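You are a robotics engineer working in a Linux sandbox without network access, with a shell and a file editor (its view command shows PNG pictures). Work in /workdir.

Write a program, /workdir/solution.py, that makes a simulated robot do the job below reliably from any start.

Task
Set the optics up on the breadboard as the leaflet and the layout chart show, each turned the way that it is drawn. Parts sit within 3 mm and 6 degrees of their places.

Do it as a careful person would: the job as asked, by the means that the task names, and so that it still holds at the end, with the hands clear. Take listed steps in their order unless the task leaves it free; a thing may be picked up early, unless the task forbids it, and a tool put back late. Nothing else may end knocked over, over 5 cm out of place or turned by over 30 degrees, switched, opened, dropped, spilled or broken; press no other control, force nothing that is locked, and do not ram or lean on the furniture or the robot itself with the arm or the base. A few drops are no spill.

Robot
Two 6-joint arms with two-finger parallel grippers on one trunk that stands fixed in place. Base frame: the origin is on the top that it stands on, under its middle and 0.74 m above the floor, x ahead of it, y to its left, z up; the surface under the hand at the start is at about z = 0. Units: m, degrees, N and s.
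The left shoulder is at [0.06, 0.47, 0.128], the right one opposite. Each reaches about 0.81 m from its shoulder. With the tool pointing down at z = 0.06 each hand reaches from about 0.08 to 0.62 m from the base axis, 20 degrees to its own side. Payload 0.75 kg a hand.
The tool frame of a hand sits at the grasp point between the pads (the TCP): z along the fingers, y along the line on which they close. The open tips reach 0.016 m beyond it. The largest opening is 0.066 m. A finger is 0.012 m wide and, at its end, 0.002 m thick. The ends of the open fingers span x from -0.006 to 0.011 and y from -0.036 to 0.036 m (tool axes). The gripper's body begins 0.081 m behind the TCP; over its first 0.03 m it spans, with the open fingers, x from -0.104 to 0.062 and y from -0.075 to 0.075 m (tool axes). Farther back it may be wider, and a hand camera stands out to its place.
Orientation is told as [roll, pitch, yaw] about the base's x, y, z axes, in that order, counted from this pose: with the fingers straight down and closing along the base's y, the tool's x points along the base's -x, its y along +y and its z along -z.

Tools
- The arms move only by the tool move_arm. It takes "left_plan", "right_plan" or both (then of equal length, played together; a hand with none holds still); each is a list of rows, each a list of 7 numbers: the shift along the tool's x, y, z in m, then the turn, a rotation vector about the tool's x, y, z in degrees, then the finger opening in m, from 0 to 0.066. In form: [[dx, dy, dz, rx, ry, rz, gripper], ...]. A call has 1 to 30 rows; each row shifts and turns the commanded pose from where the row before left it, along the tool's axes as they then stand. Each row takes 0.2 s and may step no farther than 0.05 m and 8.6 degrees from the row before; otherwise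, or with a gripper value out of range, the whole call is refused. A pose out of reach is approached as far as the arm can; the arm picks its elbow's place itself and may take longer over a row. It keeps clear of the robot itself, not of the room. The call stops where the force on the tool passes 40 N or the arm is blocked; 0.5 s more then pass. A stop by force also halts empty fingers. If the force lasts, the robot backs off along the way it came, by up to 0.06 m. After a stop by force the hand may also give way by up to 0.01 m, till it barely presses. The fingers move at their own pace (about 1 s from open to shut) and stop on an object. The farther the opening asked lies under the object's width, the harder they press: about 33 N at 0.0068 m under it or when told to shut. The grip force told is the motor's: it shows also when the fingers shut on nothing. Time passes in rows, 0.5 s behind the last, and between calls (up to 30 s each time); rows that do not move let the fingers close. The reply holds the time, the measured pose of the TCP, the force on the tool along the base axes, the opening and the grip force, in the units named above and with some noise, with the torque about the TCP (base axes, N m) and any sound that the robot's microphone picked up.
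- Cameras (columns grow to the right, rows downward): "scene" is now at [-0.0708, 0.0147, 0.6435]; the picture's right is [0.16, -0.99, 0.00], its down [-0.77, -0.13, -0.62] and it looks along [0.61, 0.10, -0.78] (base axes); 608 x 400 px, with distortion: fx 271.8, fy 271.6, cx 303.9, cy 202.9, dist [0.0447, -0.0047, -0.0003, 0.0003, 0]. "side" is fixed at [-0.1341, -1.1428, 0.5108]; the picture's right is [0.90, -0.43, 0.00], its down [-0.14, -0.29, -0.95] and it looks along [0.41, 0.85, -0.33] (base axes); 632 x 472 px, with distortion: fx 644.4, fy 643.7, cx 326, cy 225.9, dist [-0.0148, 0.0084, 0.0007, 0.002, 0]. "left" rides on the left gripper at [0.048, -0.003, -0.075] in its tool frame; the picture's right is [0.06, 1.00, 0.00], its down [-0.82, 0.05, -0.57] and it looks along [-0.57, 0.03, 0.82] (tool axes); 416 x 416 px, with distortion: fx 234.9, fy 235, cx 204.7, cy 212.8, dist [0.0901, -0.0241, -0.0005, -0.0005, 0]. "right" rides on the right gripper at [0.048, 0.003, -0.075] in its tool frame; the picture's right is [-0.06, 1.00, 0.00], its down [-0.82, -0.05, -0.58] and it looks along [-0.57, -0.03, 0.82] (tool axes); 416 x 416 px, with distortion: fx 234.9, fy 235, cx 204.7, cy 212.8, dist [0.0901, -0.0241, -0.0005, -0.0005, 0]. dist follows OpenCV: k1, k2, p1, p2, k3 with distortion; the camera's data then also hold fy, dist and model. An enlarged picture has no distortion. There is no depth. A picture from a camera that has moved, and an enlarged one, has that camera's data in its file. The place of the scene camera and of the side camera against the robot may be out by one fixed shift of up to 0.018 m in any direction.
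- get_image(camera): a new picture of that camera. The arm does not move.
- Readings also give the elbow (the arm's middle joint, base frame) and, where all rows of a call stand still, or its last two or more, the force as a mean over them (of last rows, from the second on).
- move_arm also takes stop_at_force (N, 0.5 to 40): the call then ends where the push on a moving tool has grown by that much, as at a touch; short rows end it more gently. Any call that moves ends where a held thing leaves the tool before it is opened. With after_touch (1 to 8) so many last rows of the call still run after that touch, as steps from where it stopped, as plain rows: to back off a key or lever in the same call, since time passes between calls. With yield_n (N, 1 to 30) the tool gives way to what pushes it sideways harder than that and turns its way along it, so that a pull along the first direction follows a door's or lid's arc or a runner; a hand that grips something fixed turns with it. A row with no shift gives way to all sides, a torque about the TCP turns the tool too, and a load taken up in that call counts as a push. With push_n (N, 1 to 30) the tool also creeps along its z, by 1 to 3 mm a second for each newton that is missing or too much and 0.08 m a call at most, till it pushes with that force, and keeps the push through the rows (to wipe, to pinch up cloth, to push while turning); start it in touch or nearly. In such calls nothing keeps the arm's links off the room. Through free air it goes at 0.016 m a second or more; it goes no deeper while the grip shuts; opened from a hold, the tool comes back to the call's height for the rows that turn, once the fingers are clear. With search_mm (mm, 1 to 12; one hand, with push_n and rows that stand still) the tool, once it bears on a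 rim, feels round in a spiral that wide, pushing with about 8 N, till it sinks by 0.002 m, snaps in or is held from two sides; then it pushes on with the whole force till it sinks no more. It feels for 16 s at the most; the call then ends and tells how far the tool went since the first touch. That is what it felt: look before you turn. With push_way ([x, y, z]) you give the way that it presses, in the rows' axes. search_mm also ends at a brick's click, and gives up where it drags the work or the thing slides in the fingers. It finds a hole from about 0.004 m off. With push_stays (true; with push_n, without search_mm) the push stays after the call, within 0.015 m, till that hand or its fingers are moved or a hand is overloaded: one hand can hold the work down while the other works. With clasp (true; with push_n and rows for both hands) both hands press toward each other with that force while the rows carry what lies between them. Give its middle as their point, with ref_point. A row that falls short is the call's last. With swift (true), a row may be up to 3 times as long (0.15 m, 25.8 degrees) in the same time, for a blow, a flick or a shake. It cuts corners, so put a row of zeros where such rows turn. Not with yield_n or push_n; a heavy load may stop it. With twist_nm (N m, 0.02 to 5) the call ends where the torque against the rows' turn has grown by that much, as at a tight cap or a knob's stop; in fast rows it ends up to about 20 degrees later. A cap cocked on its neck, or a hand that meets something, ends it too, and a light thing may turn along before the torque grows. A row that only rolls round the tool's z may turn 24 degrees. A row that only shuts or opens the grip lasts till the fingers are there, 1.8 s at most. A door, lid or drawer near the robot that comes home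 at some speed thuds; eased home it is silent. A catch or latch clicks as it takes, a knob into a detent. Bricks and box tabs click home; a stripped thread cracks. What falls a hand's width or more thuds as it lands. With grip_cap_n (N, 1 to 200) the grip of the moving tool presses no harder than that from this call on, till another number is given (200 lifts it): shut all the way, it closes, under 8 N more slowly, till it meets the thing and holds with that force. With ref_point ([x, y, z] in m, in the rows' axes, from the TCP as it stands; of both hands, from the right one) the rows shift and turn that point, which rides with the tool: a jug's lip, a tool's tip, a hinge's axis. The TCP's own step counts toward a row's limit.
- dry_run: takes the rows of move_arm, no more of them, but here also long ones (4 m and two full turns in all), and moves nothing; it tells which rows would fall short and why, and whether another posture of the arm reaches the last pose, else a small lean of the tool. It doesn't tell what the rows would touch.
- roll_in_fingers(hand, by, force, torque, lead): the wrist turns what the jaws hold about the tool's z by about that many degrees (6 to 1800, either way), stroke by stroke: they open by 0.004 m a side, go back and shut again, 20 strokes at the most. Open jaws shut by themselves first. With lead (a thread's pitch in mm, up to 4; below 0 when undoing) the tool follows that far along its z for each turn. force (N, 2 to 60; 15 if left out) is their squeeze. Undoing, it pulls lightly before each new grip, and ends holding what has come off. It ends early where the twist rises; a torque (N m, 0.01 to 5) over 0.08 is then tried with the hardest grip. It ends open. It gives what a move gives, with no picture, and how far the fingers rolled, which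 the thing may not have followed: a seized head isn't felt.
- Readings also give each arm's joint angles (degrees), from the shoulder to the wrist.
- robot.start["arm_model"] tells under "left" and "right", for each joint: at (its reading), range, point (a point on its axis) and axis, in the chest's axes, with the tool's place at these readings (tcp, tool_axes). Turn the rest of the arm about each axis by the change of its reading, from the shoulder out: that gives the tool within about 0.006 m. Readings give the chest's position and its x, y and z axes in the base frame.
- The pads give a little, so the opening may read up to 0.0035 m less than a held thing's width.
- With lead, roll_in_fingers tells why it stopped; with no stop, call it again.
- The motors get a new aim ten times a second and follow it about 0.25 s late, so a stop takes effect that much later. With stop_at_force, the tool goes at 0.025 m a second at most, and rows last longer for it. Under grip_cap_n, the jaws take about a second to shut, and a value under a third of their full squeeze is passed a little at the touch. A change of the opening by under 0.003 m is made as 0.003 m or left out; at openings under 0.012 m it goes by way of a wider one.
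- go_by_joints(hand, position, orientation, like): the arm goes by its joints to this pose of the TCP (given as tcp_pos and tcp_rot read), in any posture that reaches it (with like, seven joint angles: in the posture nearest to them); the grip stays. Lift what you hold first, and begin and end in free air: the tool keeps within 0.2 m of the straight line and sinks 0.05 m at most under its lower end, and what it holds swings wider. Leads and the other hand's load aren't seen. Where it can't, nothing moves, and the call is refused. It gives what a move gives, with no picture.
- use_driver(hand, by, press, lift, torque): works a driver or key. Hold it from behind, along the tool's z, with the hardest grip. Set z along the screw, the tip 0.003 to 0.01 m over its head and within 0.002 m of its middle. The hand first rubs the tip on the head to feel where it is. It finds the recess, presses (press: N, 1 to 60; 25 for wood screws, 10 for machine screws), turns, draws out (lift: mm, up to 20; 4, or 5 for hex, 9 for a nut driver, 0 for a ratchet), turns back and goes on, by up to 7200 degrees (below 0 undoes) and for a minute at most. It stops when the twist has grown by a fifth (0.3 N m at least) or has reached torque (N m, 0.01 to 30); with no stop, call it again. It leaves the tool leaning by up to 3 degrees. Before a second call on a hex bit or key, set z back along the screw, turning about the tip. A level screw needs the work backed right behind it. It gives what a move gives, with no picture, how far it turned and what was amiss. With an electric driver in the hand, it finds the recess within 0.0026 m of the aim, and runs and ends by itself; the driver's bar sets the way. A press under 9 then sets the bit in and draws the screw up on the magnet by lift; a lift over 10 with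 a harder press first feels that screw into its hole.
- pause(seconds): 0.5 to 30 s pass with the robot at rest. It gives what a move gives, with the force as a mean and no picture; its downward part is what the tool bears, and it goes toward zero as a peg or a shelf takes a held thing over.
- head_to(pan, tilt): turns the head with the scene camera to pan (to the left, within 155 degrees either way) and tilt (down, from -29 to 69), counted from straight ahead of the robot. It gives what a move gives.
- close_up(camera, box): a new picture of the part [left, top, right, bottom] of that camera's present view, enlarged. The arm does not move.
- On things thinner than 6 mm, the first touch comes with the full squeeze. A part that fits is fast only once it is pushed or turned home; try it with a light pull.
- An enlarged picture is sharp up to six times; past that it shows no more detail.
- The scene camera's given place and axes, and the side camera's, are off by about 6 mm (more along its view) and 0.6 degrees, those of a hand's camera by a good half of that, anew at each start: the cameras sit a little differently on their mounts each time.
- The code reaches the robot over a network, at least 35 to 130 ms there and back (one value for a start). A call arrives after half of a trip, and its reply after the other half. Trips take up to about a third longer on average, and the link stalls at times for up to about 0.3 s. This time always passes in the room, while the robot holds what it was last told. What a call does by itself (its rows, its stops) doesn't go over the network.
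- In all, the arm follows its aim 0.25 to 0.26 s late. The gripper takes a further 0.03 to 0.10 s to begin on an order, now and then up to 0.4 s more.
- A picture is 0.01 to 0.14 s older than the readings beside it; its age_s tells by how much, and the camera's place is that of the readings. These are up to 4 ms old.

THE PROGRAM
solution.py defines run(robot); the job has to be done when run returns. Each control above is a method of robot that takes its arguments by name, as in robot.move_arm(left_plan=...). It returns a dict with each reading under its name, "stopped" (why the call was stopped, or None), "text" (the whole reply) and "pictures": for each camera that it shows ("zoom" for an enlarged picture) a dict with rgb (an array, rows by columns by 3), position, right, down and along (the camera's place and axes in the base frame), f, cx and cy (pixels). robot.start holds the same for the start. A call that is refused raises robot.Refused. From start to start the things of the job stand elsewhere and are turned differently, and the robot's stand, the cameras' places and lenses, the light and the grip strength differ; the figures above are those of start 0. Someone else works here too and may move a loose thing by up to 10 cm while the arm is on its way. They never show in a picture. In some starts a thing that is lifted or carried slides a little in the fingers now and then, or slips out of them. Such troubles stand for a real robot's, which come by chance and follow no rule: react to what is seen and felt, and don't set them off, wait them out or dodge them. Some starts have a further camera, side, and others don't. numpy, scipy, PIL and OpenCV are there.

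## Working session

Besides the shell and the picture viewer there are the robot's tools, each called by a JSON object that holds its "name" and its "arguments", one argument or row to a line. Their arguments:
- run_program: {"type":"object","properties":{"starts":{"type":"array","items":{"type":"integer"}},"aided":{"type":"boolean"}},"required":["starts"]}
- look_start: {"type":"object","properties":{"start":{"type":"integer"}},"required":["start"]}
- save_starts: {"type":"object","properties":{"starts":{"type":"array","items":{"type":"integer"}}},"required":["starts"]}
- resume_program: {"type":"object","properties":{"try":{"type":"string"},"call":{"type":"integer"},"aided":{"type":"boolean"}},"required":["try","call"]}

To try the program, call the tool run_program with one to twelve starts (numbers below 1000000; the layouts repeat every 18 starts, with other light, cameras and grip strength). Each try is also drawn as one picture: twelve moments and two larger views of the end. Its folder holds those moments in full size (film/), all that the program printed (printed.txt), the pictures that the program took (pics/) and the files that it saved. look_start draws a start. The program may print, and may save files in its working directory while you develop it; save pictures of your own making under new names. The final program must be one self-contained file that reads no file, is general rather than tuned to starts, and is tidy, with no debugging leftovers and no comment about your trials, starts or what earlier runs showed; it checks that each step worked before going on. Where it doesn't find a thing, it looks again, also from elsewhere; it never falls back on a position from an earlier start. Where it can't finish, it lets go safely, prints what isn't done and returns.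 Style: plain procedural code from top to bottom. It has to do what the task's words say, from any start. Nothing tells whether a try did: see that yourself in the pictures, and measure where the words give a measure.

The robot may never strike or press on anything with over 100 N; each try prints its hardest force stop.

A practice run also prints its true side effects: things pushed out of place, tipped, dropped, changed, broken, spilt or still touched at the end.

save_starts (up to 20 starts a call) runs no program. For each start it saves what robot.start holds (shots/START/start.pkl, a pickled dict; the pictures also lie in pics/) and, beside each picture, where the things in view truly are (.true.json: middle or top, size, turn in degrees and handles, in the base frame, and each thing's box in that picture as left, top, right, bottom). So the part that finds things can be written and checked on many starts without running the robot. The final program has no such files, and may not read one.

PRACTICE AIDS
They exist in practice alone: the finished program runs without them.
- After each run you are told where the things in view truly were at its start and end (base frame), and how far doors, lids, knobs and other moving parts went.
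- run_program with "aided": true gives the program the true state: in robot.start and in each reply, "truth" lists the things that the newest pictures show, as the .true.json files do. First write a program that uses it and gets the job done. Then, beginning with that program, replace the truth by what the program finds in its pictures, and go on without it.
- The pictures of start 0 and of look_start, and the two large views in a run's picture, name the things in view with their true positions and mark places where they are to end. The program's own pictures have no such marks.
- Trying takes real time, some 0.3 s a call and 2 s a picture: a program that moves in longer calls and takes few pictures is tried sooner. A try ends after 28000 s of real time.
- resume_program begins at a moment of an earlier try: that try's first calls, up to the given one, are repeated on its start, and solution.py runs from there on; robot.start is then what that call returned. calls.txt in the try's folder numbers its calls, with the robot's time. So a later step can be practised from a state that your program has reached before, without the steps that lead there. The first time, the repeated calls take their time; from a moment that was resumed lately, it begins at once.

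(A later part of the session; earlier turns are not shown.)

{"name": "run_program", "arguments": {
  "starts": [518,507]
}}

```text
start 518: the program ran to its end; ended at 3468 s after 2761 calls; force stops 0; side effects: wj mirror1 was dropped, not set down; wj dump was dropped, not set down; wj shield was dropped, not set down; wj cube was dropped, not set down; picture: runs/058_start518/film.png
truly, at the start (base frame, m): fibre collimator middle [0.167, -0.263, 0.039], turned -176.0 degrees; half-wave plate middle [0.453, 0.461, 0.041], turned 114.0 degrees; brass iris middle [0.312, -0.381, 0.045], turned 150.0 degrees; silver mirror middle [0.255, 0.068, 0.029], turned 65.0 degrees; silver mirror middle [0.423, 0.011, 0.029], turned 8.0 degrees; silver mirror middle [0.52, 0.476, 0.019], turned -162.0 degrees; quarter-wave plate middle [0.461, -0.085, 0.053], turned 26.0 degrees; focusing lens middle [0.369, 0.236, 0.053], turned 141.0 degrees; red photodiode middle [0.273, 0.206, 0.059], turned 52.0 degrees; beam dump middle [0.188, -0.38, 0.039], turned -70.0 degrees; optical isolator middle [0.255, -0.46, 0.013], turned -126.0 degrees; splitter cube middle [0.344, 0.532, 0.015], turned 27.0 degrees; vapour cell middle [0.433, -0.458, 0.014], turned 38.0 degrees; magnetic shield middle [0.492, 0.57, 0.017], turned 108.0 degrees; filter block middle [0.43, -0.339, 0.018], turned -139.0 degrees; leaflet middle [0.669, 0.275, 0.133], turned -90.0 degrees
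truly, at the end (base frame, m): fibre collimator middle [0.46, 0.219, 0.06], turned 0.0 degrees; half-wave plate middle [0.46, 0.08, 0.061], turned -1.0 degrees; brass iris middle [0.46, 0.011, 0.065], turned 0.0 degrees; silver mirror middle [0.299, -0.126, 0.062], turned 135.0 degrees; silver mirror middle [0.305, 0.233, 0.062], turned 0.0 degrees; silver mirror middle [0.466, -0.126, 0.062], turned -135.0 degrees; quarter-wave plate middle [0.305, 0.124, 0.061], turned -179.0 degrees; focusing lens middle [0.36, -0.05, 0.061], turned 90.0 degrees; red photodiode middle [0.412, -0.05, 0.067], turned -90.0 degrees; beam dump middle [0.249, -0.05, 0.06], turned 90.0 degrees; optical isolator middle [0.46, 0.15, 0.083], turned -90.0 degrees; splitter cube middle [0.305, -0.05, 0.083], turned -90.0 degrees; vapour cell middle [0.305, 0.042, 0.083], turned 90.0 degrees; magnetic shield middle [0.306, 0.041, 0.085], turned 90.0 degrees; filter block middle [0.305, 0.174, 0.083], turned 180.0 degrees
Setback: the mirror does not go in.
Setback: the quarter-wave plate has slipped out of the fingers.
Setback: the filter has slipped out of the fingers.
Setback: the filter is not where it was.
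Setback: the filter is not where it was.
Setback: the mirror has slipped out of the fingers.
Setback: the vapour cell has slipped out of the fingers.
Setback: the vapour cell has slipped out of the fingers.
Setback: the beam dump has slipped out of the fingers.
Setback: the beam dump has slipped out of the fingers.
Setback: the splitter cube has slipped out of the fingers.
Setback: the splitter cube has slipped out of the fingers.
Setback: there is no way to move the splitter cube.
Setback: there is no way to move the splitter cube.
Setback: there is no way to move the splitter cube.
Setback: the right arm stopped in row 12 (right hand): the held thing left the tool; the commanded pose is now the measured one.
Setback: the mirror has slipped out of the fingers.
Setback: the right arm stopped in row 6 (right hand): the held thing left the tool; the commanded pose is now the measured one.
Setback: the mirror has slipped out of the fingers.
Setback: the right arm stopped in row 15 (right hand): the held thing left the tool; the commanded pose is now the measured one.
Setback: the mirror has slipped out of the fingers.
Setback: the right arm stopped in row 6 (right hand): the held thing left the tool; the commanded pose is now the measured one.
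Setback: the splitter cube has slipped out of the fingers.
Setback: the shield has slipped out of the fingers.
Setback: the fingers missed the shield.
Setback: the shield is not where it was.
Setback: the fingers missed the shield.
Setback: the shield has moved.
Setback: the right arm stopped in row 5 (right hand): the held thing left the tool; the commanded pose is now the measured one.
Setback: the shield has slipped out of the fingers.
Setback: the shield has slipped out of the fingers.
All parts are set up as the chart shows.

start 507: the program ran to its end; ended at 3493 s after 2500 calls; force stops 0; side effects: wj cube was dropped, not set down; wj quarter was dropped, not set down; wj dump was dropped, not set down; wj shield was dropped, not set down; picture: runs/058_start507/film.png
truly, at the start (base frame, m): fibre collimator middle [0.353, -0.313, 0.047], turned -17.0 degrees; half-wave plate middle [0.392, 0.218, 0.053], turned 159.0 degrees; brass iris middle [0.262, -0.152, 0.057], turned 48.0 degrees; silver mirror middle [0.36, 0.107, 0.029], turned -27.0 degrees; silver mirror middle [0.448, -0.034, 0.029], turned 56.0 degrees; silver mirror middle [0.269, 0.126, 0.029], turned 3.0 degrees; quarter-wave plate middle [0.271, -0.052, 0.053], turned -124.0 degrees; focusing lens middle [0.274, 0.204, 0.053], turned -180.0 degrees; red photodiode middle [0.434, 0.441, 0.047], turned 149.0 degrees; beam dump middle [0.359, 0.018, 0.052], turned -168.0 degrees; optical isolator middle [0.468, -0.369, 0.013], turned 54.0 degrees; splitter cube middle [0.307, 0.559, 0.015], turned 24.0 degrees; vapour cell middle [0.125, -0.311, 0.014], turned -149.0 degrees; magnetic shield middle [0.168, 0.327, 0.017], turned 115.0 degrees; filter block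 middle [0.351, -0.475, 0.018], turned -7.0 degrees; layout chart middle [0.669, -0.175, 0.133], turned -90.0 degrees
truly, at the end (base frame, m): fibre collimator middle [0.46, 0.219, 0.06], turned 0.0 degrees; half-wave plate middle [0.46, 0.08, 0.061], turned -180.0 degrees; brass iris middle [0.46, 0.01, 0.065], turned -180.0 degrees; silver mirror middle [0.3, -0.125, 0.062], turned 135.0 degrees; silver mirror middle [0.466, -0.125, 0.062], turned -135.0 degrees; silver mirror middle [0.305, 0.233, 0.062], turned 0.0 degrees; quarter-wave plate middle [0.305, 0.124, 0.061], turned 179.0 degrees; focusing lens middle [0.36, -0.05, 0.061], turned -89.0 degrees; red photodiode middle [0.412, -0.05, 0.067], turned -90.0 degrees; beam dump middle [0.25, -0.05, 0.06], turned 90.0 degrees; optical isolator middle [0.46, 0.15, 0.083], turned -90.0 degrees; splitter cube middle [0.305, -0.05, 0.083], turned 91.0 degrees; vapour cell middle [0.305, 0.042, 0.083], turned 90.0 degrees; magnetic shield middle [0.305, 0.042, 0.085], turned -90.0 degrees; filter block middle [0.305, 0.174, 0.083], turned -180.0 degrees; leaflet middle [0.614, 0.268, 0.133], turned -90.0 degrees
Setback: there is no way to move the mirror.
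Setback: the quarter-wave plate has slipped out of the fingers.
Setback: the filter has slipped out of the fingers.
Setback: the mirror has slipped out of the fingers.
Setback: the vapour cell has slipped out of the fingers.
Setback: the vapour cell has slipped out of the fingers.
Setback: the beam dump has slipped out of the fingers.
Setback: the beam dump has slipped out of the fingers.
Setback: the splitter cube has slipped out of the fingers.
Setback: the splitter cube is not where it was.
Setback: the splitter cube is not where it was.
Setback: the right arm has no free way.
Setback: the splitter cube has slipped out of the fingers.
Setback: the shield has slipped out of the fingers.
Setback: there is no way to move the shield.
Setback: the shield has slipped out of the fingers.
All parts are set up as the chart shows.
```

```bash
cd /workdir; cp lab/solution_v5.py solution.py; for s in 518 507; do echo "== $s"; grep -E "DROP|PRINT|push|MOVE|END" runs/058_start$s/log.txt | awk '/DROP/{f=1} f' | cut -c1-140; done
```

```text
== 518
[811 827s] DROP quarter-wave plate at (-55, 75) mm [-61.3  46.9 161.2]
[813 827s] PRINT Setback: the quarter-wave plate has slipped out of the fingers.
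[859 883s] MOVE quarter-wave plate left cost 7.5 w37 tilt 10>10 from [-11.8  33.7  25.7] up-0.09 to [-250.2    5.    12.8] up-0.09
[892 922s] MOVE quarter-wave plate left cost 4.2 w37 tilt 46>50 from [-249.9    4.9   12. ] up-0.10 to [-55.  75.  20.] up1.00
[938 948s] MOVE filter right cost 4.1 w36 tilt 15>15 from [  70.4 -389.2   -0.3] up1.00 to [-220.    0.    0.] up1.00
[971 966s] MOVE filter left cost 2.0 w36 tilt 0>0 from [-219.2    1.2    0.6] up1.00 to [-55.  125.   64.8] up1.00
[986 973s] DROP filter at (-55, 125) mm [ 62.4 127.5 158.5]
[988 974s] PRINT Setback: the filter has slipped out of the fingers.
[1025 993s] MOVE filter left cost 2.7 w16 tilt 15>15 from [ 62.8 126.2  12.5] up1.00 to [-55.  125.   64.8] up1.00
[1028 996s] PRINT Setback: the filter is not where it was.
[1064 1016s] MOVE filter left cost 2.7 w16 tilt 15>15 from [ 62.8 126.4  12.8] up1.00 to [-55.  125.   64.8] up1.00
[1096 1037s] PRINT Setback: the filter is not where it was.
[1140 1071s] MOVE mirror left cost 12.2 w12 tilt 16>17 from [62.2  2.  28.5] up-0.16 to [-261.1   33.8   14.5] up-0.15
[1174 1093s] MOVE mirror left cost 3.8 w38 tilt 49>50 from [-260.5   34.3   14.6] up-0.16 to [-55. 175.  20.] up1.00
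[1189 1102s] DROP mirror at (-55, 175) mm [ 70.2 215.2 159.7]
[1191 1102s] PRINT Setback: the mirror has slipped out of the fingers.
[1231 1163s] MOVE mirror left cost 7.1 w38 tilt 15>6 from [ 44.3 262.5  14.8] up-0.00 to [-193.8   18.9   14.5] up-0.15
[1265 1182s] MOVE mirror left cost 3.8 w38 tilt 54>45 from [-194.2   20.9   14.5] up-0.15 to [-55. 175.  20.] up1.00
[1308 1205s] MOVE vapour cell right cost 2.4 w25 tilt 15>15 from [  73.1 -508.5    0.1] up1.00 to [-55.   -8.   68.7] up1.00
[1322 1213s] DROP vapour cell at (-55, -8) mm [-34.2   5.3 162.4]
[1324 1213s] PRINT Setback: the vapour cell has slipped out of the fingers.
[1361 1233s] MOVE vapour cell left cost 3.3 w25 tilt 30>30 from [41.1 55.3 12.3] up1.00 to [-55.   -8.   68.7] up1.00
[1376 1242s] DROP vapour cell at (-55, -8) mm [ 17.1  26.3 157.3]
[1378 1243s] PRINT Setback: the vapour cell has slipped out of the fingers.
[1415 1264s] MOVE vapour cell left cost 2.2 w25 tilt 0>0 from [19.9 25.2 13. ] up1.00 to [-55.   -8.   68.7] up1.00
[1463 1286s] MOVE beam dump right cost 2.0 w31 tilt 0>0 from [-170.5 -429.    -0.6] up1.00 to [-112. -100.   20.] up1.00
[1477 1294s] DROP beam dump at (-112, -100) mm [  0.3 -97.9 160.5]
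[1479 1294s] PRINT Setback: the beam dump has slipped out of the fingers.
[1519 1387s] push beam dump left [ 19.5 -33.8   0. ]
[1543 1427s] MOVE beam dump right cost 9.5 w33 tilt 8>7 from [ 21.6 -87.6  20.2] up0.14 to [-253.4 -300.1    7.5] up0.13
[1578 1474s] MOVE beam dump right cost 3.8 w33 tilt 42>40 from [-254.2 -301.3    7.1] up0.13 to [-112. -100.   20.] up1.00
[1592 1482s] DROP beam dump at (-112, -100) mm [-61.5 -46.  159.3]
[1594 1482s] PRINT Setback: the beam dump has slipped out of the fingers.
[1653 1527s] MOVE beam dump right cost 3.4 w31 tilt 27>47 from [-58.5 -49.4  71.4] up0.33 to [ -88.  -340.    15.2] up1.00
[1696 1550s] MOVE splitter cube left cost 2.4 w30 tilt 30>30 from [-14.7 482.5   0.1] up1.00 to [ -55.  -100.    67.7] up1.00
[1710 1557s] DROP splitter cube at (-55, -100) mm [-91.7 -65.4 159.9]
[1712 1558s] PRINT Setback: the splitter cube has slipped out of the fingers.
[1749 1577s] MOVE splitter cube right cost 3.4 w30 tilt 15>15 from [-91.8 -66.1  13.7] up1.00 to [ -55.  -100.    67.7] up1.00
[1763 1584s] DROP splitter cube at (-55, -100) mm [ -32.5 -154.2  157.7]
[1765 1585s] PRINT Setback: the splitter cube has slipped out of the fingers.
[1808 1644s] PRINT Setback: there is no way to move the splitter cube.
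[1853 1678s] MOVE beam dump right cost 2.0 w31 tilt 0>0 from [ -88.  -340.4   15.5] up1.00 to [-112. -100.   20.] up1.00
[1896 1735s] PRINT Setback: there is no way to move the splitter cube.
[1936 1794s] PRINT Setback: there is no way to move the splitter cube.
[1976 1836s] MOVE mirror right cost 2.1 w38 tilt 0>0 from [ -54.9 -170.1   20.2] up1.00 to [ -88.  -340.    15.2] up1.00
[1990 1844s] PRINT Setback: the right arm stopped in row 12 (right hand): the held thing left the tool; the commanded pose is now the measur
[1991 1845s] PRINT Setback: the mirror has slipped out of the fingers.
[2031 1898s] MOVE splitter cube right cost 7.1 w30 tilt 30>30 from [ -45.6 -156.3   27. ] up0.00 to [-187.  -297.5   15. ] up0.00
[2066 1920s] MOVE mirror right cost 4.8 w38 tilt 39>60 from [-207.1 -447.6   13.5] up-0.16 to [ -55. -170.   20.] up1.00
[2077 1925s] PRINT Setback: the right arm stopped in row 6 (right hand): the held thing left the tool; the commanded pose is now the measure
[2078 1926s] PRINT Setback: the mirror has slipped out of the fingers.
[2118 2012s] MOVE mirror right cost 7.7 w38 tilt 1>2 from [-221.8 -409.2   13.4] up-0.16 to [ -50.2 -541.9   14.5] up-0.15
[2132 2023s] PRINT Setback: the right arm stopped in row 15 (right hand): the held thing left the tool; the commanded pose is now the measur
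[2133 2024s] PRINT Setback: the mirror has slipped out of the fingers.
[2173 2078s] MOVE mirror right cost 4.9 w28 tilt 41>50 from [-113.6 -463.8   19.1] up-0.00 to [ -55. -170.   20.] up1.00
[2215 2100s] MOVE splitter cube right cost 3.1 w30 tilt 45>45 from [-187.7 -300.    15.3] up0.00 to [ -55.  -100.    67.7] up1.00
[2226 2104s] PRINT Setback: the right arm stopped in row 6 (right hand): the held thing left the tool; the commanded pose is now the measure
[2227 2105s] PRINT Setback: the splitter cube has slipped out of the fingers.
[2264 2125s] MOVE splitter cube right cost 2.0 w30 tilt 3>0 from [-201.4 -305.4   -0.8] up1.00 to [ -55.  -100.    67.7] up1.00
[2304 2146s] MOVE shield left cost 2.1 w41 tilt 0>0 from [132.8 520.3   0. ] up1.00 to [-55.   -8.   67.8] up1.00
[2318 2156s] DROP shield at (-55, -8) mm [-69.2  33.9 160.4]
[2320 2156s] PRINT Setback: the shield has slipped out of the fingers.
[2391 2211s] MOVE quarter-wave plate left cost 2.0 w37 tilt 0>0 from [-55.3  74.3  19.7] up1.00 to [-55.  75.  20.] up1.00
[2433 2233s] MOVE shield right cost 7.0 w33 tilt 45>45 from [-229.7   24.3   20.9] up0.01 to [ -50.  -483.7   41.4] up0.00
[2447 2240s] PRINT Setback: the fingers missed the shield.
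[2455 2258s] MOVE shield left cost 7.7 w33 tilt 50>40 from [-230.2   24.1   20.9] up0.00 to [-213.7 -250.    41.4] up0.00
[2459 2264s] PRINT Setback: the shield is not where it was.
[2520 2311s] MOVE shield left cost 7.6 w33 tilt 45>45 from [-235.5   18.5   20.1] up0.00 to [-215.9   31.8   41.4] up0.00
[2534 2319s] PRINT Setback: the fingers missed the shield.
[2543 2343s] MOVE shield left cost 7.6 w33 tilt 45>45 from [-235.5   17.4   20. ] up-0.00 to [-64.1 461.9  41.4] up0.00
[2546 2348s] PRINT Setback: the shield has moved.
[2553 2354s] MOVE shield right cost 7.4 w33 tilt 45>45 from [-241.1   16.    20.3] up-0.00 to [-220.  -336.3   41.4] up0.00
[2568 2367s] PRINT Setback: the right arm stopped in row 5 (right hand): the held thing left the tool; the commanded pose is now the measure
[2572 2368s] PRINT Setback: the shield has slipped out of the fingers.
[2612 2394s] MOVE shield right cost 7.4 w41 tilt 45>45 from [-232.5 -295.8   32.2] up-1.00 to [ -58.1 -485.9   41.4] up0.00
[2646 2417s] MOVE shield right cost 3.0 w41 tilt 45>45 from [ -60.7 -486.6   41.3] up-0.00 to [-55.   -8.   67.8] up1.00
[2660 2426s] DROP shield at (-55, -8) mm [ 10.2  45.  158.8]
[2662 2427s] PRINT Setback: the shield has slipped out of the fingers.
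[2699 2496s] push shield left [  6.8 -38.4   0. ]
[2719 2513s] MOVE shield left cost 2.3 w41 tilt 14>15 from [20.4 10.4 12.2] up1.00 to [-55.   -8.   67.8] up1.00
[2761 2532s] PRINT All parts are set up as the chart shows.
[2761 2532s] END 2532
== 507
[783 911s] DROP quarter-wave plate at (-55, 75) mm [-60.3  42.2 158.4]
[785 911s] PRINT Setback: the quarter-wave plate has slipped out of the fingers.
[826 984s] MOVE quarter-wave plate left cost 11.4 w12 tilt 22>21 from [52.3 47.5 26.3] up-0.08 to [-195.    19.8   12.8] up-0.09
[859 1022s] MOVE quarter-wave plate left cost 3.9 w37 tilt 46>50 from [-205.7   52.1   13.2] up-0.10 to [-55.  75.  20.] up1.00
[908 1047s] MOVE filter right cost 3.4 w36 tilt 45>45 from [  -8.3 -523.4    0.2] up1.00 to [-55.  125.   64.8] up1.00
[922 1055s] DROP filter at (-55, 125) mm [-116.9   79.6  159.5]
[924 1056s] PRINT Setback: the filter has slipped out of the fingers.
[965 1079s] MOVE filter left cost 3.8 w36 tilt 40>50 from [-201.3  179.2    7.4] up0.00 to [-55.  125.   64.8] up1.00
[1012 1112s] MOVE mirror left cost 7.6 w40 tilt 17>18 from [-93.  118.5  28.1] up-0.16 to [-261.1   33.8   14.5] up-0.15
[1048 1136s] MOVE mirror left cost 3.8 w38 tilt 54>45 from [ 68.  427.9  15. ] up-0.15 to [-55. 175.  20.] up1.00
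[1062 1144s] DROP mirror at (-55, 175) mm [ -1.8 135.9 159. ]
[1064 1145s] PRINT Setback: the mirror has slipped out of the fingers.
[1105 1202s] MOVE mirror left cost 7.5 w40 tilt 9>9 from [64.4 25.9 27.8] up-0.16 to [-261.1   33.8   14.5] up-0.15
[1138 1225s] MOVE mirror left cost 3.7 w38 tilt 49>50 from [-264.9   35.9   14.2] up-0.16 to [-55. 175.  20.] up1.00
[1191 1253s] MOVE vapour cell right cost 2.4 w25 tilt 15>15 from [-234.9 -361.7   -0.1] up1.00 to [-55.   -8.   68.7] up1.00
[1205 1261s] DROP vapour cell at (-55, -8) mm [-115.2  -19.1  159.8]
[1207 1262s] PRINT Setback: the vapour cell has slipped out of the fingers.
[1245 1297s] MOVE vapour cell left cost 6.7 w25 tilt 30>30 from [-114.1  -11.1   12.6] up1.00 to [-230.   40.    0.] up1.00
[1280 1335s] MOVE vapour cell left cost 2.2 w25 tilt 0>0 from [-230.8   40.4    0. ] up1.00 to [-55.   -8.   68.7] up1.00
[1294 1343s] DROP vapour cell at (-55, -8) mm [-98.2 -28.1 159.1]
[1296 1344s] PRINT Setback: the vapour cell has slipped out of the fingers.
[1334 1378s] MOVE vapour cell left cost 6.4 w25 tilt 30>30 from [-98.1 -28.8  13.4] up1.00 to [-230.   40.    0.] up1.00
[1372 1414s] MOVE beam dump right cost 2.4 w31 tilt 30>30 from [ -0.5 -33.9  12.4] up1.00 to [-112. -100.   20.] up1.00
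[1386 1423s] DROP beam dump at (-112, -100) mm [-168.   -85.7  156.7]
[1388 1424s] PRINT Setback: the beam dump has slipped out of the fingers.
[1429 1453s] MOVE beam dump right cost 2.0 w31 tilt 0>0 from [-167.2  -85.3   -1.3] up1.00 to [-112. -100.   20.] up1.00
[1443 1460s] DROP beam dump at (-112, -100) mm [-118.9 -133.1  158.3]
[1445 1461s] PRINT Setback: the beam dump has slipped out of the fingers.
[1486 1487s] MOVE beam dump right cost 2.0 w31 tilt 1>0 from [-118.9 -133.8   12.1] up1.00 to [-112. -100.   20.] up1.00
[1529 1506s] MOVE splitter cube left cost 2.4 w30 tilt 30>30 from [-52.6 509.6   0.2] up1.00 to [ -55.  -100.    67.7] up1.00
[1543 1514s] DROP splitter cube at (-55, -100) mm [ 80.9 -63.  162.6]
[1545 1514s] PRINT Setback: the splitter cube has slipped out of the fingers.
[1591 1550s] MOVE splitter cube right cost 13.1 w30 tilt 10>10 from [ 63.1 -65.9  43.7] up-1.00 to [-200. -360.   30.] up-1.00
[1594 1554s] PRINT Setback: the splitter cube is not where it was.
[1639 1589s] MOVE splitter cube right cost 13.0 w30 tilt 10>10 from [ 63.1 -65.8  43.8] up-1.00 to [ -50. -500.   30.] up-1.00
[1642 1593s] PRINT Setback: the splitter cube is not where it was.
[1687 1629s] MOVE splitter cube right cost 13.3 w30 tilt 8>5 from [ 63.1 -65.7  44.1] up-1.00 to [ -50. -500.   30.] up-1.00
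[1706 1640s] PRINT Setback: the right arm has no free way.
[1733 1656s] MOVE vapour cell left cost 2.2 w25 tilt 0>0 from [-231.3   43.     0.2] up1.00 to [-55.   -8.   68.7] up1.00
[1776 1681s] MOVE splitter cube right cost 6.8 w30 tilt 45>45 from [ -50.7 -499.7   30.4] up-1.00 to [ -50. -515.   15.] up0.00
[1809 1705s] MOVE splitter cube right cost 2.9 w30 tilt 45>45 from [ -50.6 -514.    16.1] up0.00 to [ -55.  -100.    67.7] up1.00
[1824 1714s] DROP splitter cube at (-55, -100) mm [  74.3 -101.6  159.3]
[1826 1715s] PRINT Setback: the splitter cube has slipped out of the fingers.
[1870 1757s] MOVE splitter cube right cost 14.5 w30 tilt 10>10 from [ 120.1 -103.9   44.4] up-1.00 to [ -50. -500.   30.] up-1.00
[1919 1783s] MOVE photodiode right cost 2.4 w30 tilt 30>30 from [ 53.3 -99.   23. ] up1.00 to [  52. -100.   20.] up1.00
[1969 1806s] MOVE splitter cube right cost 6.8 w30 tilt 45>45 from [ -51.3 -500.2   30. ] up-1.00 to [ -50. -515.   15.] up0.00
[2003 1825s] MOVE splitter cube right cost 2.9 w30 tilt 45>45 from [ -51.6 -513.    16.2] up0.00 to [ -55.  -100.    67.7] up1.00
[2044 1848s] MOVE shield left cost 2.1 w41 tilt 15>15 from [-191.4  277.4   -4. ] up1.00 to [-55.   -8.   67.8] up1.00
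[2058 1856s] DROP shield at (-55, -8) mm [-105.5   24.1  158.3]
[2060 1856s] PRINT Setback: the shield has slipped out of the fingers.
[2204 1990s] PRINT Setback: there is no way to move the shield.
[2251 2056s] push shield left [-29.5 -51.1   0. ]
[2271 2105s] push shield left [-12.  -20.8   0. ]
[2297 2130s] MOVE shield left cost 2.5 w41 tilt 0>0 from [-124.2  -37.2   12.4] up1.00 to [-55.   -8.   67.8] up1.00
[2311 2138s] DROP shield at (-55, -8) mm [-75.2 -43.4 160.2]
[2313 2139s] PRINT Setback: the shield has slipped out of the fingers.
[2390 2215s] MOVE shield left cost 9.9 w41 tilt 10>0 from [-166.6  -27.9   41.5] up-0.98 to [-230.    40.    32.6] up-1.00
[2424 2241s] MOVE shield right cost 6.9 w41 tilt 45>45 from [-230.2   41.2   32.8] up-1.00 to [-234.1 -321.9   41.4] up0.00
[2457 2263s] MOVE shield right cost 3.0 w41 tilt 45>45 from [-234.3 -322.9   40.9] up0.00 to [-55.   -8.   67.8] up1.00
[2500 2290s] PRINT All parts are set up as the chart shows.
[2500 2290s] END 2290
```

```bash
cd /workdir; ls; ls src lab; cat lab/build.py
```

```text
dev
lab
mont.py
pics
runs
shots
solution.py
src
src_v5
start0
lab:
__pycache__
body.py
build.py
data.py
dropper.py
dropper2.py
dropper3.py
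ds.py
ds1.py
ds2.py
e2.py
e3.py
e4.py
e5.py
e6.py
e7.py
e8.py
easel.py
ed.py
g1.py
g2.py
g3.py
g4.py
gt.py
gt0.pkl
gt1.pkl
gt2.pkl
gt3.pkl
gt4.pkl
gt5.pkl
gt6.pkl
gt7.pkl
gt8.pkl
gt9.pkl
harness.py
jam.py
l.sh
m.py
mem.py
ov.py
p1.py
p2.py
pm.py
r.py
refit.py
resume.sh
retry.py
s1.py
s10.py
s11.py
s12.py
s13.py
s2.py
s3.py
s4.py
s5.py
s6.py
s7.py
s8.py
s9.py
solution_v1.py
solution_v2.py
solution_v3.py
solution_v4.py
solution_v5.py
stop_at_quarter.py
t1.py
t2.py
t3.py
t4.py
u1.py
wrapper.py

src:
__pycache__
a_geo.py
b_shapes.py
c_models.py
d_arm.py
e_vision.py
f_calibrate.py
g_find.py
h_survey.py
i_plan.py
j_act.py
import glob,re
out=[]
for f in sorted(glob.glob('/workdir/src/[a-j]_*.py')):
    lines=[l for l in open(f).read().split('\n') if not re.match(r'from [a-j]_\w+ import',l) and not re.search(r'\b(TRACE|SNAP|RAW)\(',l) and l.strip()!="before = arm['q'], arm['aim']"]
    out.append('\n'.join(lines).strip('\n'))
s='\n\n\n'.join(out)+'\n'
s=s.replace("def run(robot):\n    rig = new_rig(robot)\n    work(rig)\n\n\ndef work(rig):\n    checked = False\n","def run(robot):\n    rig, checked = new_rig(robot), False\n")
open('/workdir/solution.py','w').write(s)
print(len(s.split('\n')),'lines; long:',[i+1 for i,l in enumerate(s.split('\n')) if len(l)>120])
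compile(s,'s','exec')
```

```bash
cd /workdir && python lab/build.py && cp solution.py lab/solution_v6.py && diff lab/solution_v5.py solution.py; grep -nE "TRACE|SNAP|RAW|open\(|truth|pickle" solution.py; python -m pyflakes solution.py 2>&1 | head
```

```text
2512 lines; long: []
1610a1611,1629
> def last_places(rig, kinds):
>     """Where the missing parts of these kinds were last."""
>     return np.reshape([part['last'][:2, 3] for part in rig['parts']
>                        if part['T'] is None and part['kind'] in kinds and 'last' in part], (-1, 2))
> 
> 
> def cocked_poses(rig, chart, kind, spots, reach):
>     """Poses that match the evidence with the post stuck aslant in the mouth of a holder at which the part was lost."""
>     mouths = (np.array(HOLDERS)[:, :3] + (0, 0, HOLDER)) * MM
>     lost_there = cdist(mouths[:, :2], last_places(rig, [kind])).min(1, initial=9) < 0.03
>     mouths = mouths[lost_there & (cdist(mouths[:, :2], spots).min(1) < reach + 0.06)]
>     if kind not in POSTED or not len(mouths):
>         return []
>     toward, lean, facing = lattice(np.arange(0, 360, 20), (8, 15, 22), np.arange(0, 360, 12)).T
>     ways = turn('z', toward) @ turn('y', lean) @ turn('z', facing) @ shift(z=-0.06 / lean)
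>     scores, poses = scan(chart, kind, stack(shift(*mouths.T)[:, None] @ ways), 1)
>     return poses[best_distinct(kind, scores, poses, 6, 0.006)]
> 
> 
1620,1621c1639,1641
<         fits = by_score(refine(rig, body(kind, T), view, known)
<                         for T in [*seats, *rough_poses(rig, chart, kind, spots, reach, thorough)])
---
>         guesses = [*seats, *cocked_poses(rig, chart, kind, spots, reach),
>                    *rough_poses(rig, chart, kind, spots, reach, thorough)]
>         fits = by_score(refine(rig, body(kind, T), view, known) for T in guesses)
1730c1750
<     lasts = np.reshape([part['last'][:2, 3] for part in rig['parts'] if part['T'] is None and 'last' in part], (-1, 2))
---
>     lasts = last_places(rig, lost_kinds(rig))
2032c2052,2055
<     """The best move toward the goal or, if another part is in the way or would get shut in, a move for that one."""
---
>     """The best move toward the goal or, if another part is in the way or would get shut in, a move for that one.
> 
>     A part that is set up comes off again only if pushes have not freed the part that it hems in.
>     """
2040,2041c2063,2064
<         close = length(middle_of(part) - goal['T'][:3, 3]) < 0.13 and not installed(part)
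<         if close and not move['blocker'] and pick_cost(later, part) > pick_cost(rig, part) + 1.5:
---
>         at_risk = (part['hemmed in'] or length(middle_of(part) - goal['T'][:3, 3]) < 0.13) and not installed(part)
>         if at_risk and not move['blocker'] and pick_cost(later, part) > pick_cost(rig, part) + 1.5:
2044,2046c2067,2074
<         if move['blocker']:
<             rig['busy'].append(middle_of(move['blocker'])[:2])
<             move = plan(rig, move['blocker'], None)
---
>         part, blocker = move['part'], move['blocker']
>         if blocker and installed(blocker):
>             part['hemmed in'] += 1
>             if part['hemmed in'] <= 3 and not seat_depth(part['kind'], part['T']):
>                 break
>         if blocker:
>             rig['busy'].append(middle_of(blocker)[:2])
>             move = plan(rig, blocker, None)
2418c2446
<     rig['parts'] = [body(goal['kind'], None, mark=None) for goal in GOALS]
---
>     rig['parts'] = [{**body(goal['kind'], None), 'mark': None, 'hemmed in': 0} for goal in GOALS]
python3.13: No module named pyflakes
```

{"name": "run_program", "arguments": {
  "starts": [522,523,524,525,526,527]
}}

```text
start 522: the program ran to its end; ended at 1527 s after 1113 calls; force stops 0; side effects: none; picture: runs/059_start522/film.png
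truly, at the start (base frame, m): fibre collimator middle [0.379, -0.032, 0.052], turned -23.0 degrees; half-wave plate middle [0.205, 0.525, 0.041], turned -62.0 degrees; brass iris middle [0.353, 0.075, 0.057], turned -178.0 degrees; silver mirror middle [0.426, 0.281, 0.017], turned -103.0 degrees; silver mirror middle [0.285, -0.158, 0.026], turned 1.0 degrees; silver mirror middle [0.269, 0.277, 0.017], turned -85.0 degrees; quarter-wave plate middle [0.329, -0.303, 0.049], turned 116.0 degrees; focusing lens middle [0.486, 0.1, 0.053], turned 65.0 degrees; red photodiode middle [0.176, 0.095, 0.047], turned 114.0 degrees; beam dump middle [0.495, -0.196, 0.039], turned 98.0 degrees; optical isolator middle [0.262, -0.36, 0.013], turned 167.0 degrees; splitter cube middle [0.279, 0.492, 0.015], turned 65.0 degrees; vapour cell middle [0.485, -0.389, 0.014], turned 71.0 degrees; magnetic shield middle [0.409, 0.504, 0.017], turned -114.0 degrees; filter block middle [0.531, -0.268, 0.018], turned 66.0 degrees; layout chart middle [0.669, -0.175, 0.133], turned -90.0 degrees
truly, at the end (base frame, m): fibre collimator middle [0.46, 0.219, 0.06], turned -1.0 degrees; half-wave plate middle [0.46, 0.08, 0.061], turned -1.0 degrees; brass iris middle [0.46, 0.01, 0.065], turned -179.0 degrees; silver mirror middle [0.305, 0.232, 0.062], turned 0.0 degrees; silver mirror middle [0.465, -0.126, 0.062], turned -135.0 degrees; silver mirror middle [0.299, -0.126, 0.062], turned 135.0 degrees; quarter-wave plate middle [0.305, 0.124, 0.061], turned 178.0 degrees; focusing lens middle [0.36, -0.05, 0.061], turned -90.0 degrees; red photodiode middle [0.412, -0.05, 0.067], turned -90.0 degrees; beam dump middle [0.249, -0.05, 0.06], turned 90.0 degrees; optical isolator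 middle [0.46, 0.15, 0.083], turned -90.0 degrees; splitter cube middle [0.305, -0.05, 0.083], turned -90.0 degrees; vapour cell middle [0.305, 0.042, 0.083], turned -90.0 degrees; magnetic shield middle [0.306, 0.042, 0.085], turned 90.0 degrees; filter block middle [0.305, 0.174, 0.083], turned 0.0 degrees
All parts are set up as the chart shows.

start 523: the program ran to its end; ended at 1570 s after 1195 calls; force stops 0; side effects: none; picture: runs/059_start523/film.png
truly, at the start (base frame, m): fibre collimator middle [0.179, -0.188, 0.039], turned -129.0 degrees; half-wave plate middle [0.368, 0.291, 0.049], turned -112.0 degrees; brass iris middle [0.347, -0.333, 0.017], turned -43.0 degrees; silver mirror middle [0.228, 0.274, 0.018], turned 66.0 degrees; silver mirror middle [0.495, -0.16, 0.029], turned -20.0 degrees; silver mirror middle [0.339, 0.18, 0.017], turned -95.0 degrees; quarter-wave plate middle [0.252, -0.196, 0.053], turned 125.0 degrees; focusing lens middle [0.495, -0.014, 0.053], turned 63.0 degrees; red photodiode middle [0.204, 0.384, 0.047], turned -84.0 degrees; beam dump middle [0.2, -0.088, 0.039], turned -100.0 degrees; optical isolator middle [0.493, -0.433, 0.013], turned -34.0 degrees; splitter cube middle [0.175, 0.076, 0.015], turned -33.0 degrees; vapour cell middle [0.175, -0.287, 0.014], turned 176.0 degrees; magnetic shield middle [0.525, 0.36, 0.017], turned 91.0 degrees; filter block middle [0.165, -0.353, 0.018], turned -136.0 degrees; layout chart middle [0.641, -0.299, 0.133], turned -90.0 degrees
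truly, at the end (base frame, m): fibre collimator middle [0.46, 0.12, 0.06], turned 0.0 degrees; half-wave plate middle [0.46, -0.019, 0.061], turned -180.0 degrees; brass iris middle [0.46, -0.09, 0.065], turned 0.0 degrees; silver mirror middle [0.3, -0.225, 0.062], turned 135.0 degrees; silver mirror middle [0.466, -0.225, 0.062], turned -135.0 degrees; silver mirror middle [0.305, 0.133, 0.062], turned 0.0 degrees; quarter-wave plate middle [0.305, 0.025, 0.061], turned 179.0 degrees; focusing lens middle [0.36, -0.15, 0.061], turned 90.0 degrees; red photodiode middle [0.412, -0.149, 0.067], turned -90.0 degrees; beam dump middle [0.25, -0.15, 0.06], turned 90.0 degrees; optical isolator middle [0.46, 0.051, 0.083], turned -90.0 degrees; splitter cube middle [0.305, -0.15, 0.083], turned -90.0 degrees; vapour cell middle [0.305, -0.057, 0.083], turned -90.0 degrees; magnetic shield middle [0.305, -0.058, 0.085], turned 90.0 degrees; filter block middle [0.305, 0.075, 0.083], turned 0.0 degrees
Setback: the mirror is not where it was.
All parts are set up as the chart shows.

start 524: the program ran to its end; ended at 1891 s after 1380 calls; force stops 0; side effects: none; picture: runs/059_start524/film.png
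truly, at the start (base frame, m): fibre collimator middle [0.187, -0.205, 0.039], turned 5.0 degrees; half-wave plate middle [0.193, 0.422, 0.014], turned 78.0 degrees; brass iris middle [0.496, -0.246, 0.045], turned -36.0 degrees; silver mirror middle [0.215, 0.5, 0.019], turned -32.0 degrees; silver mirror middle [0.362, -0.206, 0.022], turned 44.0 degrees; silver mirror middle [0.37, 0.276, 0.017], turned -94.0 degrees; quarter-wave plate middle [0.436, -0.127, 0.053], turned 123.0 degrees; focusing lens middle [0.172, 0.203, 0.041], turned 54.0 degrees; red photodiode middle [0.307, 0.458, 0.047], turned 46.0 degrees; beam dump middle [0.108, 0.082, 0.013], turned 172.0 degrees; optical isolator middle [0.36, -0.375, 0.013], turned -30.0 degrees; splitter cube middle [0.283, 0.596, 0.015], turned -66.0 degrees; vapour cell middle [0.426, -0.486, 0.014], turned 103.0 degrees; magnetic shield middle [0.087, 0.238, 0.017], turned 179.0 degrees; filter block middle [0.191, -0.365, 0.018], turned -139.0 degrees; layout chart middle [0.639, -0.27, 0.133], turned -88.0 degrees
truly, at the end (base frame, m): fibre collimator middle [0.46, 0.219, 0.06], turned 0.0 degrees; half-wave plate middle [0.46, 0.081, 0.061], turned 0.0 degrees; brass iris middle [0.46, 0.01, 0.065], turned -1.0 degrees; silver mirror middle [0.3, -0.126, 0.062], turned 135.0 degrees; silver mirror middle [0.465, -0.125, 0.062], turned -135.0 degrees; silver mirror middle [0.304, 0.233, 0.062], turned 0.0 degrees; quarter-wave plate middle [0.305, 0.125, 0.061], turned 180.0 degrees; focusing lens middle [0.36, -0.05, 0.061], turned -90.0 degrees; red photodiode middle [0.412, -0.05, 0.067], turned -90.0 degrees; beam dump middle [0.25, -0.05, 0.06], turned 90.0 degrees; optical isolator middle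 [0.46, 0.15, 0.083], turned -90.0 degrees; splitter cube middle [0.306, -0.05, 0.083], turned 90.0 degrees; vapour cell middle [0.305, 0.042, 0.083], turned -90.0 degrees; magnetic shield middle [0.305, 0.043, 0.085], turned -90.0 degrees; filter block middle [0.305, 0.174, 0.083], turned -180.0 degrees; leaflet middle [0.609, 0.378, 0.133], turned -79.0 degrees
Setback: the left arm stopped in row 3 (left hand): the held thing left the tool; the commanded pose is now the measured one.
Setback: the photodiode has slipped out of the fingers.
Setback: the right arm stopped in row 5 (right hand): the held thing left the tool; the commanded pose is now the measured one.
Setback: the mirror has slipped out of the fingers.
Setback: the right arm stopped in row 6 (right hand): the held thing left the tool; the commanded pose is now the measured one.
Setback: the mirror has slipped out of the fingers.
Setback: the splitter cube is not where it was.
All parts are set up as the chart shows.

start 525: the program ran to its end; ended at 1549 s after 1141 calls; force stops 0; side effects: none; picture: runs/059_start525/film.png
truly, at the start (base frame, m): fibre collimator middle [0.353, -0.313, 0.047], turned -17.0 degrees; half-wave plate middle [0.392, 0.218, 0.053], turned 159.0 degrees; brass iris middle [0.262, -0.152, 0.057], turned 48.0 degrees; silver mirror middle [0.36, 0.107, 0.029], turned -27.0 degrees; silver mirror middle [0.448, -0.034, 0.029], turned 56.0 degrees; silver mirror middle [0.269, 0.126, 0.029], turned 3.0 degrees; quarter-wave plate middle [0.271, -0.052, 0.053], turned -124.0 degrees; focusing lens middle [0.274, 0.204, 0.053], turned -180.0 degrees; red photodiode middle [0.434, 0.441, 0.047], turned 149.0 degrees; beam dump middle [0.359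, 0.018, 0.052], turned -168.0 degrees; optical isolator middle [0.468, -0.369, 0.013], turned 54.0 degrees; splitter cube middle [0.307, 0.559, 0.015], turned 24.0 degrees; vapour cell middle [0.125, -0.311, 0.014], turned -149.0 degrees; magnetic shield middle [0.168, 0.327, 0.017], turned 115.0 degrees; filter block middle [0.351, -0.475, 0.018], turned -7.0 degrees; leaflet middle [0.614, 0.268, 0.133], turned -90.0 degrees
truly, at the end (base frame, m): fibre collimator middle [0.46, 0.219, 0.06], turned 0.0 degrees; half-wave plate middle [0.46, 0.08, 0.061], turned -180.0 degrees; brass iris middle [0.46, 0.01, 0.065], turned 1.0 degrees; silver mirror middle [0.3, -0.126, 0.062], turned 135.0 degrees; silver mirror middle [0.466, -0.126, 0.062], turned -135.0 degrees; silver mirror middle [0.305, 0.233, 0.062], turned 0.0 degrees; quarter-wave plate middle [0.305, 0.124, 0.061], turned 180.0 degrees; focusing lens middle [0.36, -0.05, 0.061], turned -90.0 degrees; red photodiode middle [0.412, -0.05, 0.067], turned -89.0 degrees; beam dump middle [0.25, -0.05, 0.06], turned 90.0 degrees; optical isolator middle [0.46, 0.15, 0.083], turned -90.0 degrees; splitter cube middle [0.305, -0.05, 0.083], turned 90.0 degrees; vapour cell middle [0.305, 0.042, 0.083], turned 90.0 degrees; magnetic shield middle [0.306, 0.042, 0.085], turned -90.0 degrees; filter block middle [0.305, 0.174, 0.083], turned 0.0 degrees; leaflet middle [0.614, 0.268, 0.133], turned -90.0 degrees
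Setback: the isolator is not where it was.
All parts are set up as the chart shows.

start 526: the program ran to its end; ended at 1477 s after 1169 calls; force stops 0; side effects: none; picture: runs/059_start526/film.png
truly, at the start (base frame, m): fibre collimator middle [0.521, -0.33, 0.039], turned 83.0 degrees; half-wave plate middle [0.206, 0.331, 0.041], turned -63.0 degrees; brass iris middle [0.452, -0.378, 0.045], turned 113.0 degrees; silver mirror middle [0.379, 0.136, 0.029], turned -58.0 degrees; silver mirror middle [0.328, -0.195, 0.038], turned -170.0 degrees; silver mirror middle [0.469, 0.427, 0.019], turned -102.0 degrees; quarter-wave plate middle [0.372, -0.389, 0.041], turned -52.0 degrees; focusing lens middle [0.374, 0.042, 0.053], turned 165.0 degrees; red photodiode middle [0.273, 0.449, 0.047], turned 94.0 degrees; beam dump middle [0.44, -0.458, 0.039], turned -112.0 degrees; optical isolator middle [0.056, -0.113, 0.013], turned -122.0 degrees; splitter cube middle [0.079, 0.128, 0.015], turned -169.0 degrees; vapour cell middle [0.232, -0.402, 0.014], turned 21.0 degrees; magnetic shield middle [0.371, 0.518, 0.017], turned -101.0 degrees; filter block middle [0.223, -0.313, 0.018], turned -60.0 degrees; leaflet middle [0.633, 0.308, 0.133], turned -92.0 degrees
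truly, at the end (base frame, m): fibre collimator middle [0.46, 0.219, 0.06], turned 0.0 degrees; half-wave plate middle [0.46, 0.08, 0.061], turned -179.0 degrees; brass iris middle [0.46, 0.01, 0.065], turned 0.0 degrees; silver mirror middle [0.466, -0.125, 0.062], turned -135.0 degrees; silver mirror middle [0.305, 0.233, 0.062], turned 0.0 degrees; silver mirror middle [0.3, -0.126, 0.062], turned 135.0 degrees; quarter-wave plate middle [0.305, 0.125, 0.061], turned 180.0 degrees; focusing lens middle [0.36, -0.049, 0.061], turned 89.0 degrees; red photodiode middle [0.411, -0.05, 0.067], turned -90.0 degrees; beam dump middle [0.249, -0.05, 0.06], turned 90.0 degrees; optical isolator middle [0.46, 0.15, 0.083], turned -90.0 degrees; splitter cube middle [0.305, -0.049, 0.083], turned -90.0 degrees; vapour cell middle [0.305, 0.042, 0.083], turned -90.0 degrees; magnetic shield middle [0.304, 0.042, 0.085], turned 90.0 degrees; filter block middle [0.305, 0.174, 0.083], turned 0.0 degrees; leaflet middle [0.633, 0.308, 0.133], turned -92.0 degrees
All parts are set up as the chart shows.

start 527: the program ran to its end; ended at 1495 s after 1112 calls; force stops 0; side effects: none; picture: runs/059_start527/film.png
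truly, at the start (base frame, m): fibre collimator middle [0.245, -0.104, 0.052], turned 54.0 degrees; half-wave plate middle [0.327, 0.251, 0.053], turned 165.0 degrees; brass iris middle [0.526, -0.148, 0.045], turned -40.0 degrees; silver mirror middle [0.508, -0.003, 0.026], turned 114.0 degrees; silver mirror middle [0.425, -0.125, 0.029], turned 169.0 degrees; silver mirror middle [0.188, 0.303, 0.016], turned -125.0 degrees; quarter-wave plate middle [0.199, -0.292, 0.041], turned 162.0 degrees; focusing lens middle [0.425, 0.478, 0.041], turned -128.0 degrees; red photodiode middle [0.376, 0.545, 0.047], turned 32.0 degrees; beam dump middle [0.518, -0.28, 0.039], turned 125.0 degrees; optical isolator middle [0.573, -0.473, 0.013], turned -8.0 degrees; splitter cube middle [0.203, 0.411, 0.015], turned 118.0 degrees; vapour cell middle [0.167, -0.343, 0.014], turned 174.0 degrees; magnetic shield middle [0.057, 0.297, 0.017], turned 21.0 degrees; filter block middle [0.279, -0.44, 0.018], turned 167.0 degrees; leaflet middle [0.618, 0.278, 0.133], turned -88.0 degrees
truly, at the end (base frame, m): fibre collimator middle [0.46, 0.219, 0.06], turned 0.0 degrees; half-wave plate middle [0.46, 0.08, 0.061], turned -180.0 degrees; brass iris middle [0.46, 0.01, 0.065], turned -1.0 degrees; silver mirror middle [0.465, -0.126, 0.062], turned -135.0 degrees; silver mirror middle [0.305, 0.233, 0.062], turned 0.0 degrees; silver mirror middle [0.3, -0.125, 0.062], turned 135.0 degrees; quarter-wave plate middle [0.305, 0.124, 0.061], turned -2.0 degrees; focusing lens middle [0.36, -0.05, 0.061], turned -90.0 degrees; red photodiode middle [0.411, -0.05, 0.067], turned -90.0 degrees; beam dump middle [0.25, -0.05, 0.06], turned 90.0 degrees; optical isolator middle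 [0.46, 0.15, 0.083], turned -90.0 degrees; splitter cube middle [0.305, -0.049, 0.083], turned -90.0 degrees; vapour cell middle [0.305, 0.042, 0.083], turned 90.0 degrees; magnetic shield middle [0.305, 0.041, 0.085], turned -90.0 degrees; filter block middle [0.305, 0.175, 0.083], turned 0.0 degrees; leaflet middle [0.618, 0.278, 0.133], turned -88.0 degrees
Setback: the shield has moved.
Setback: the shield has moved.
All parts are set up as the chart shows.
```

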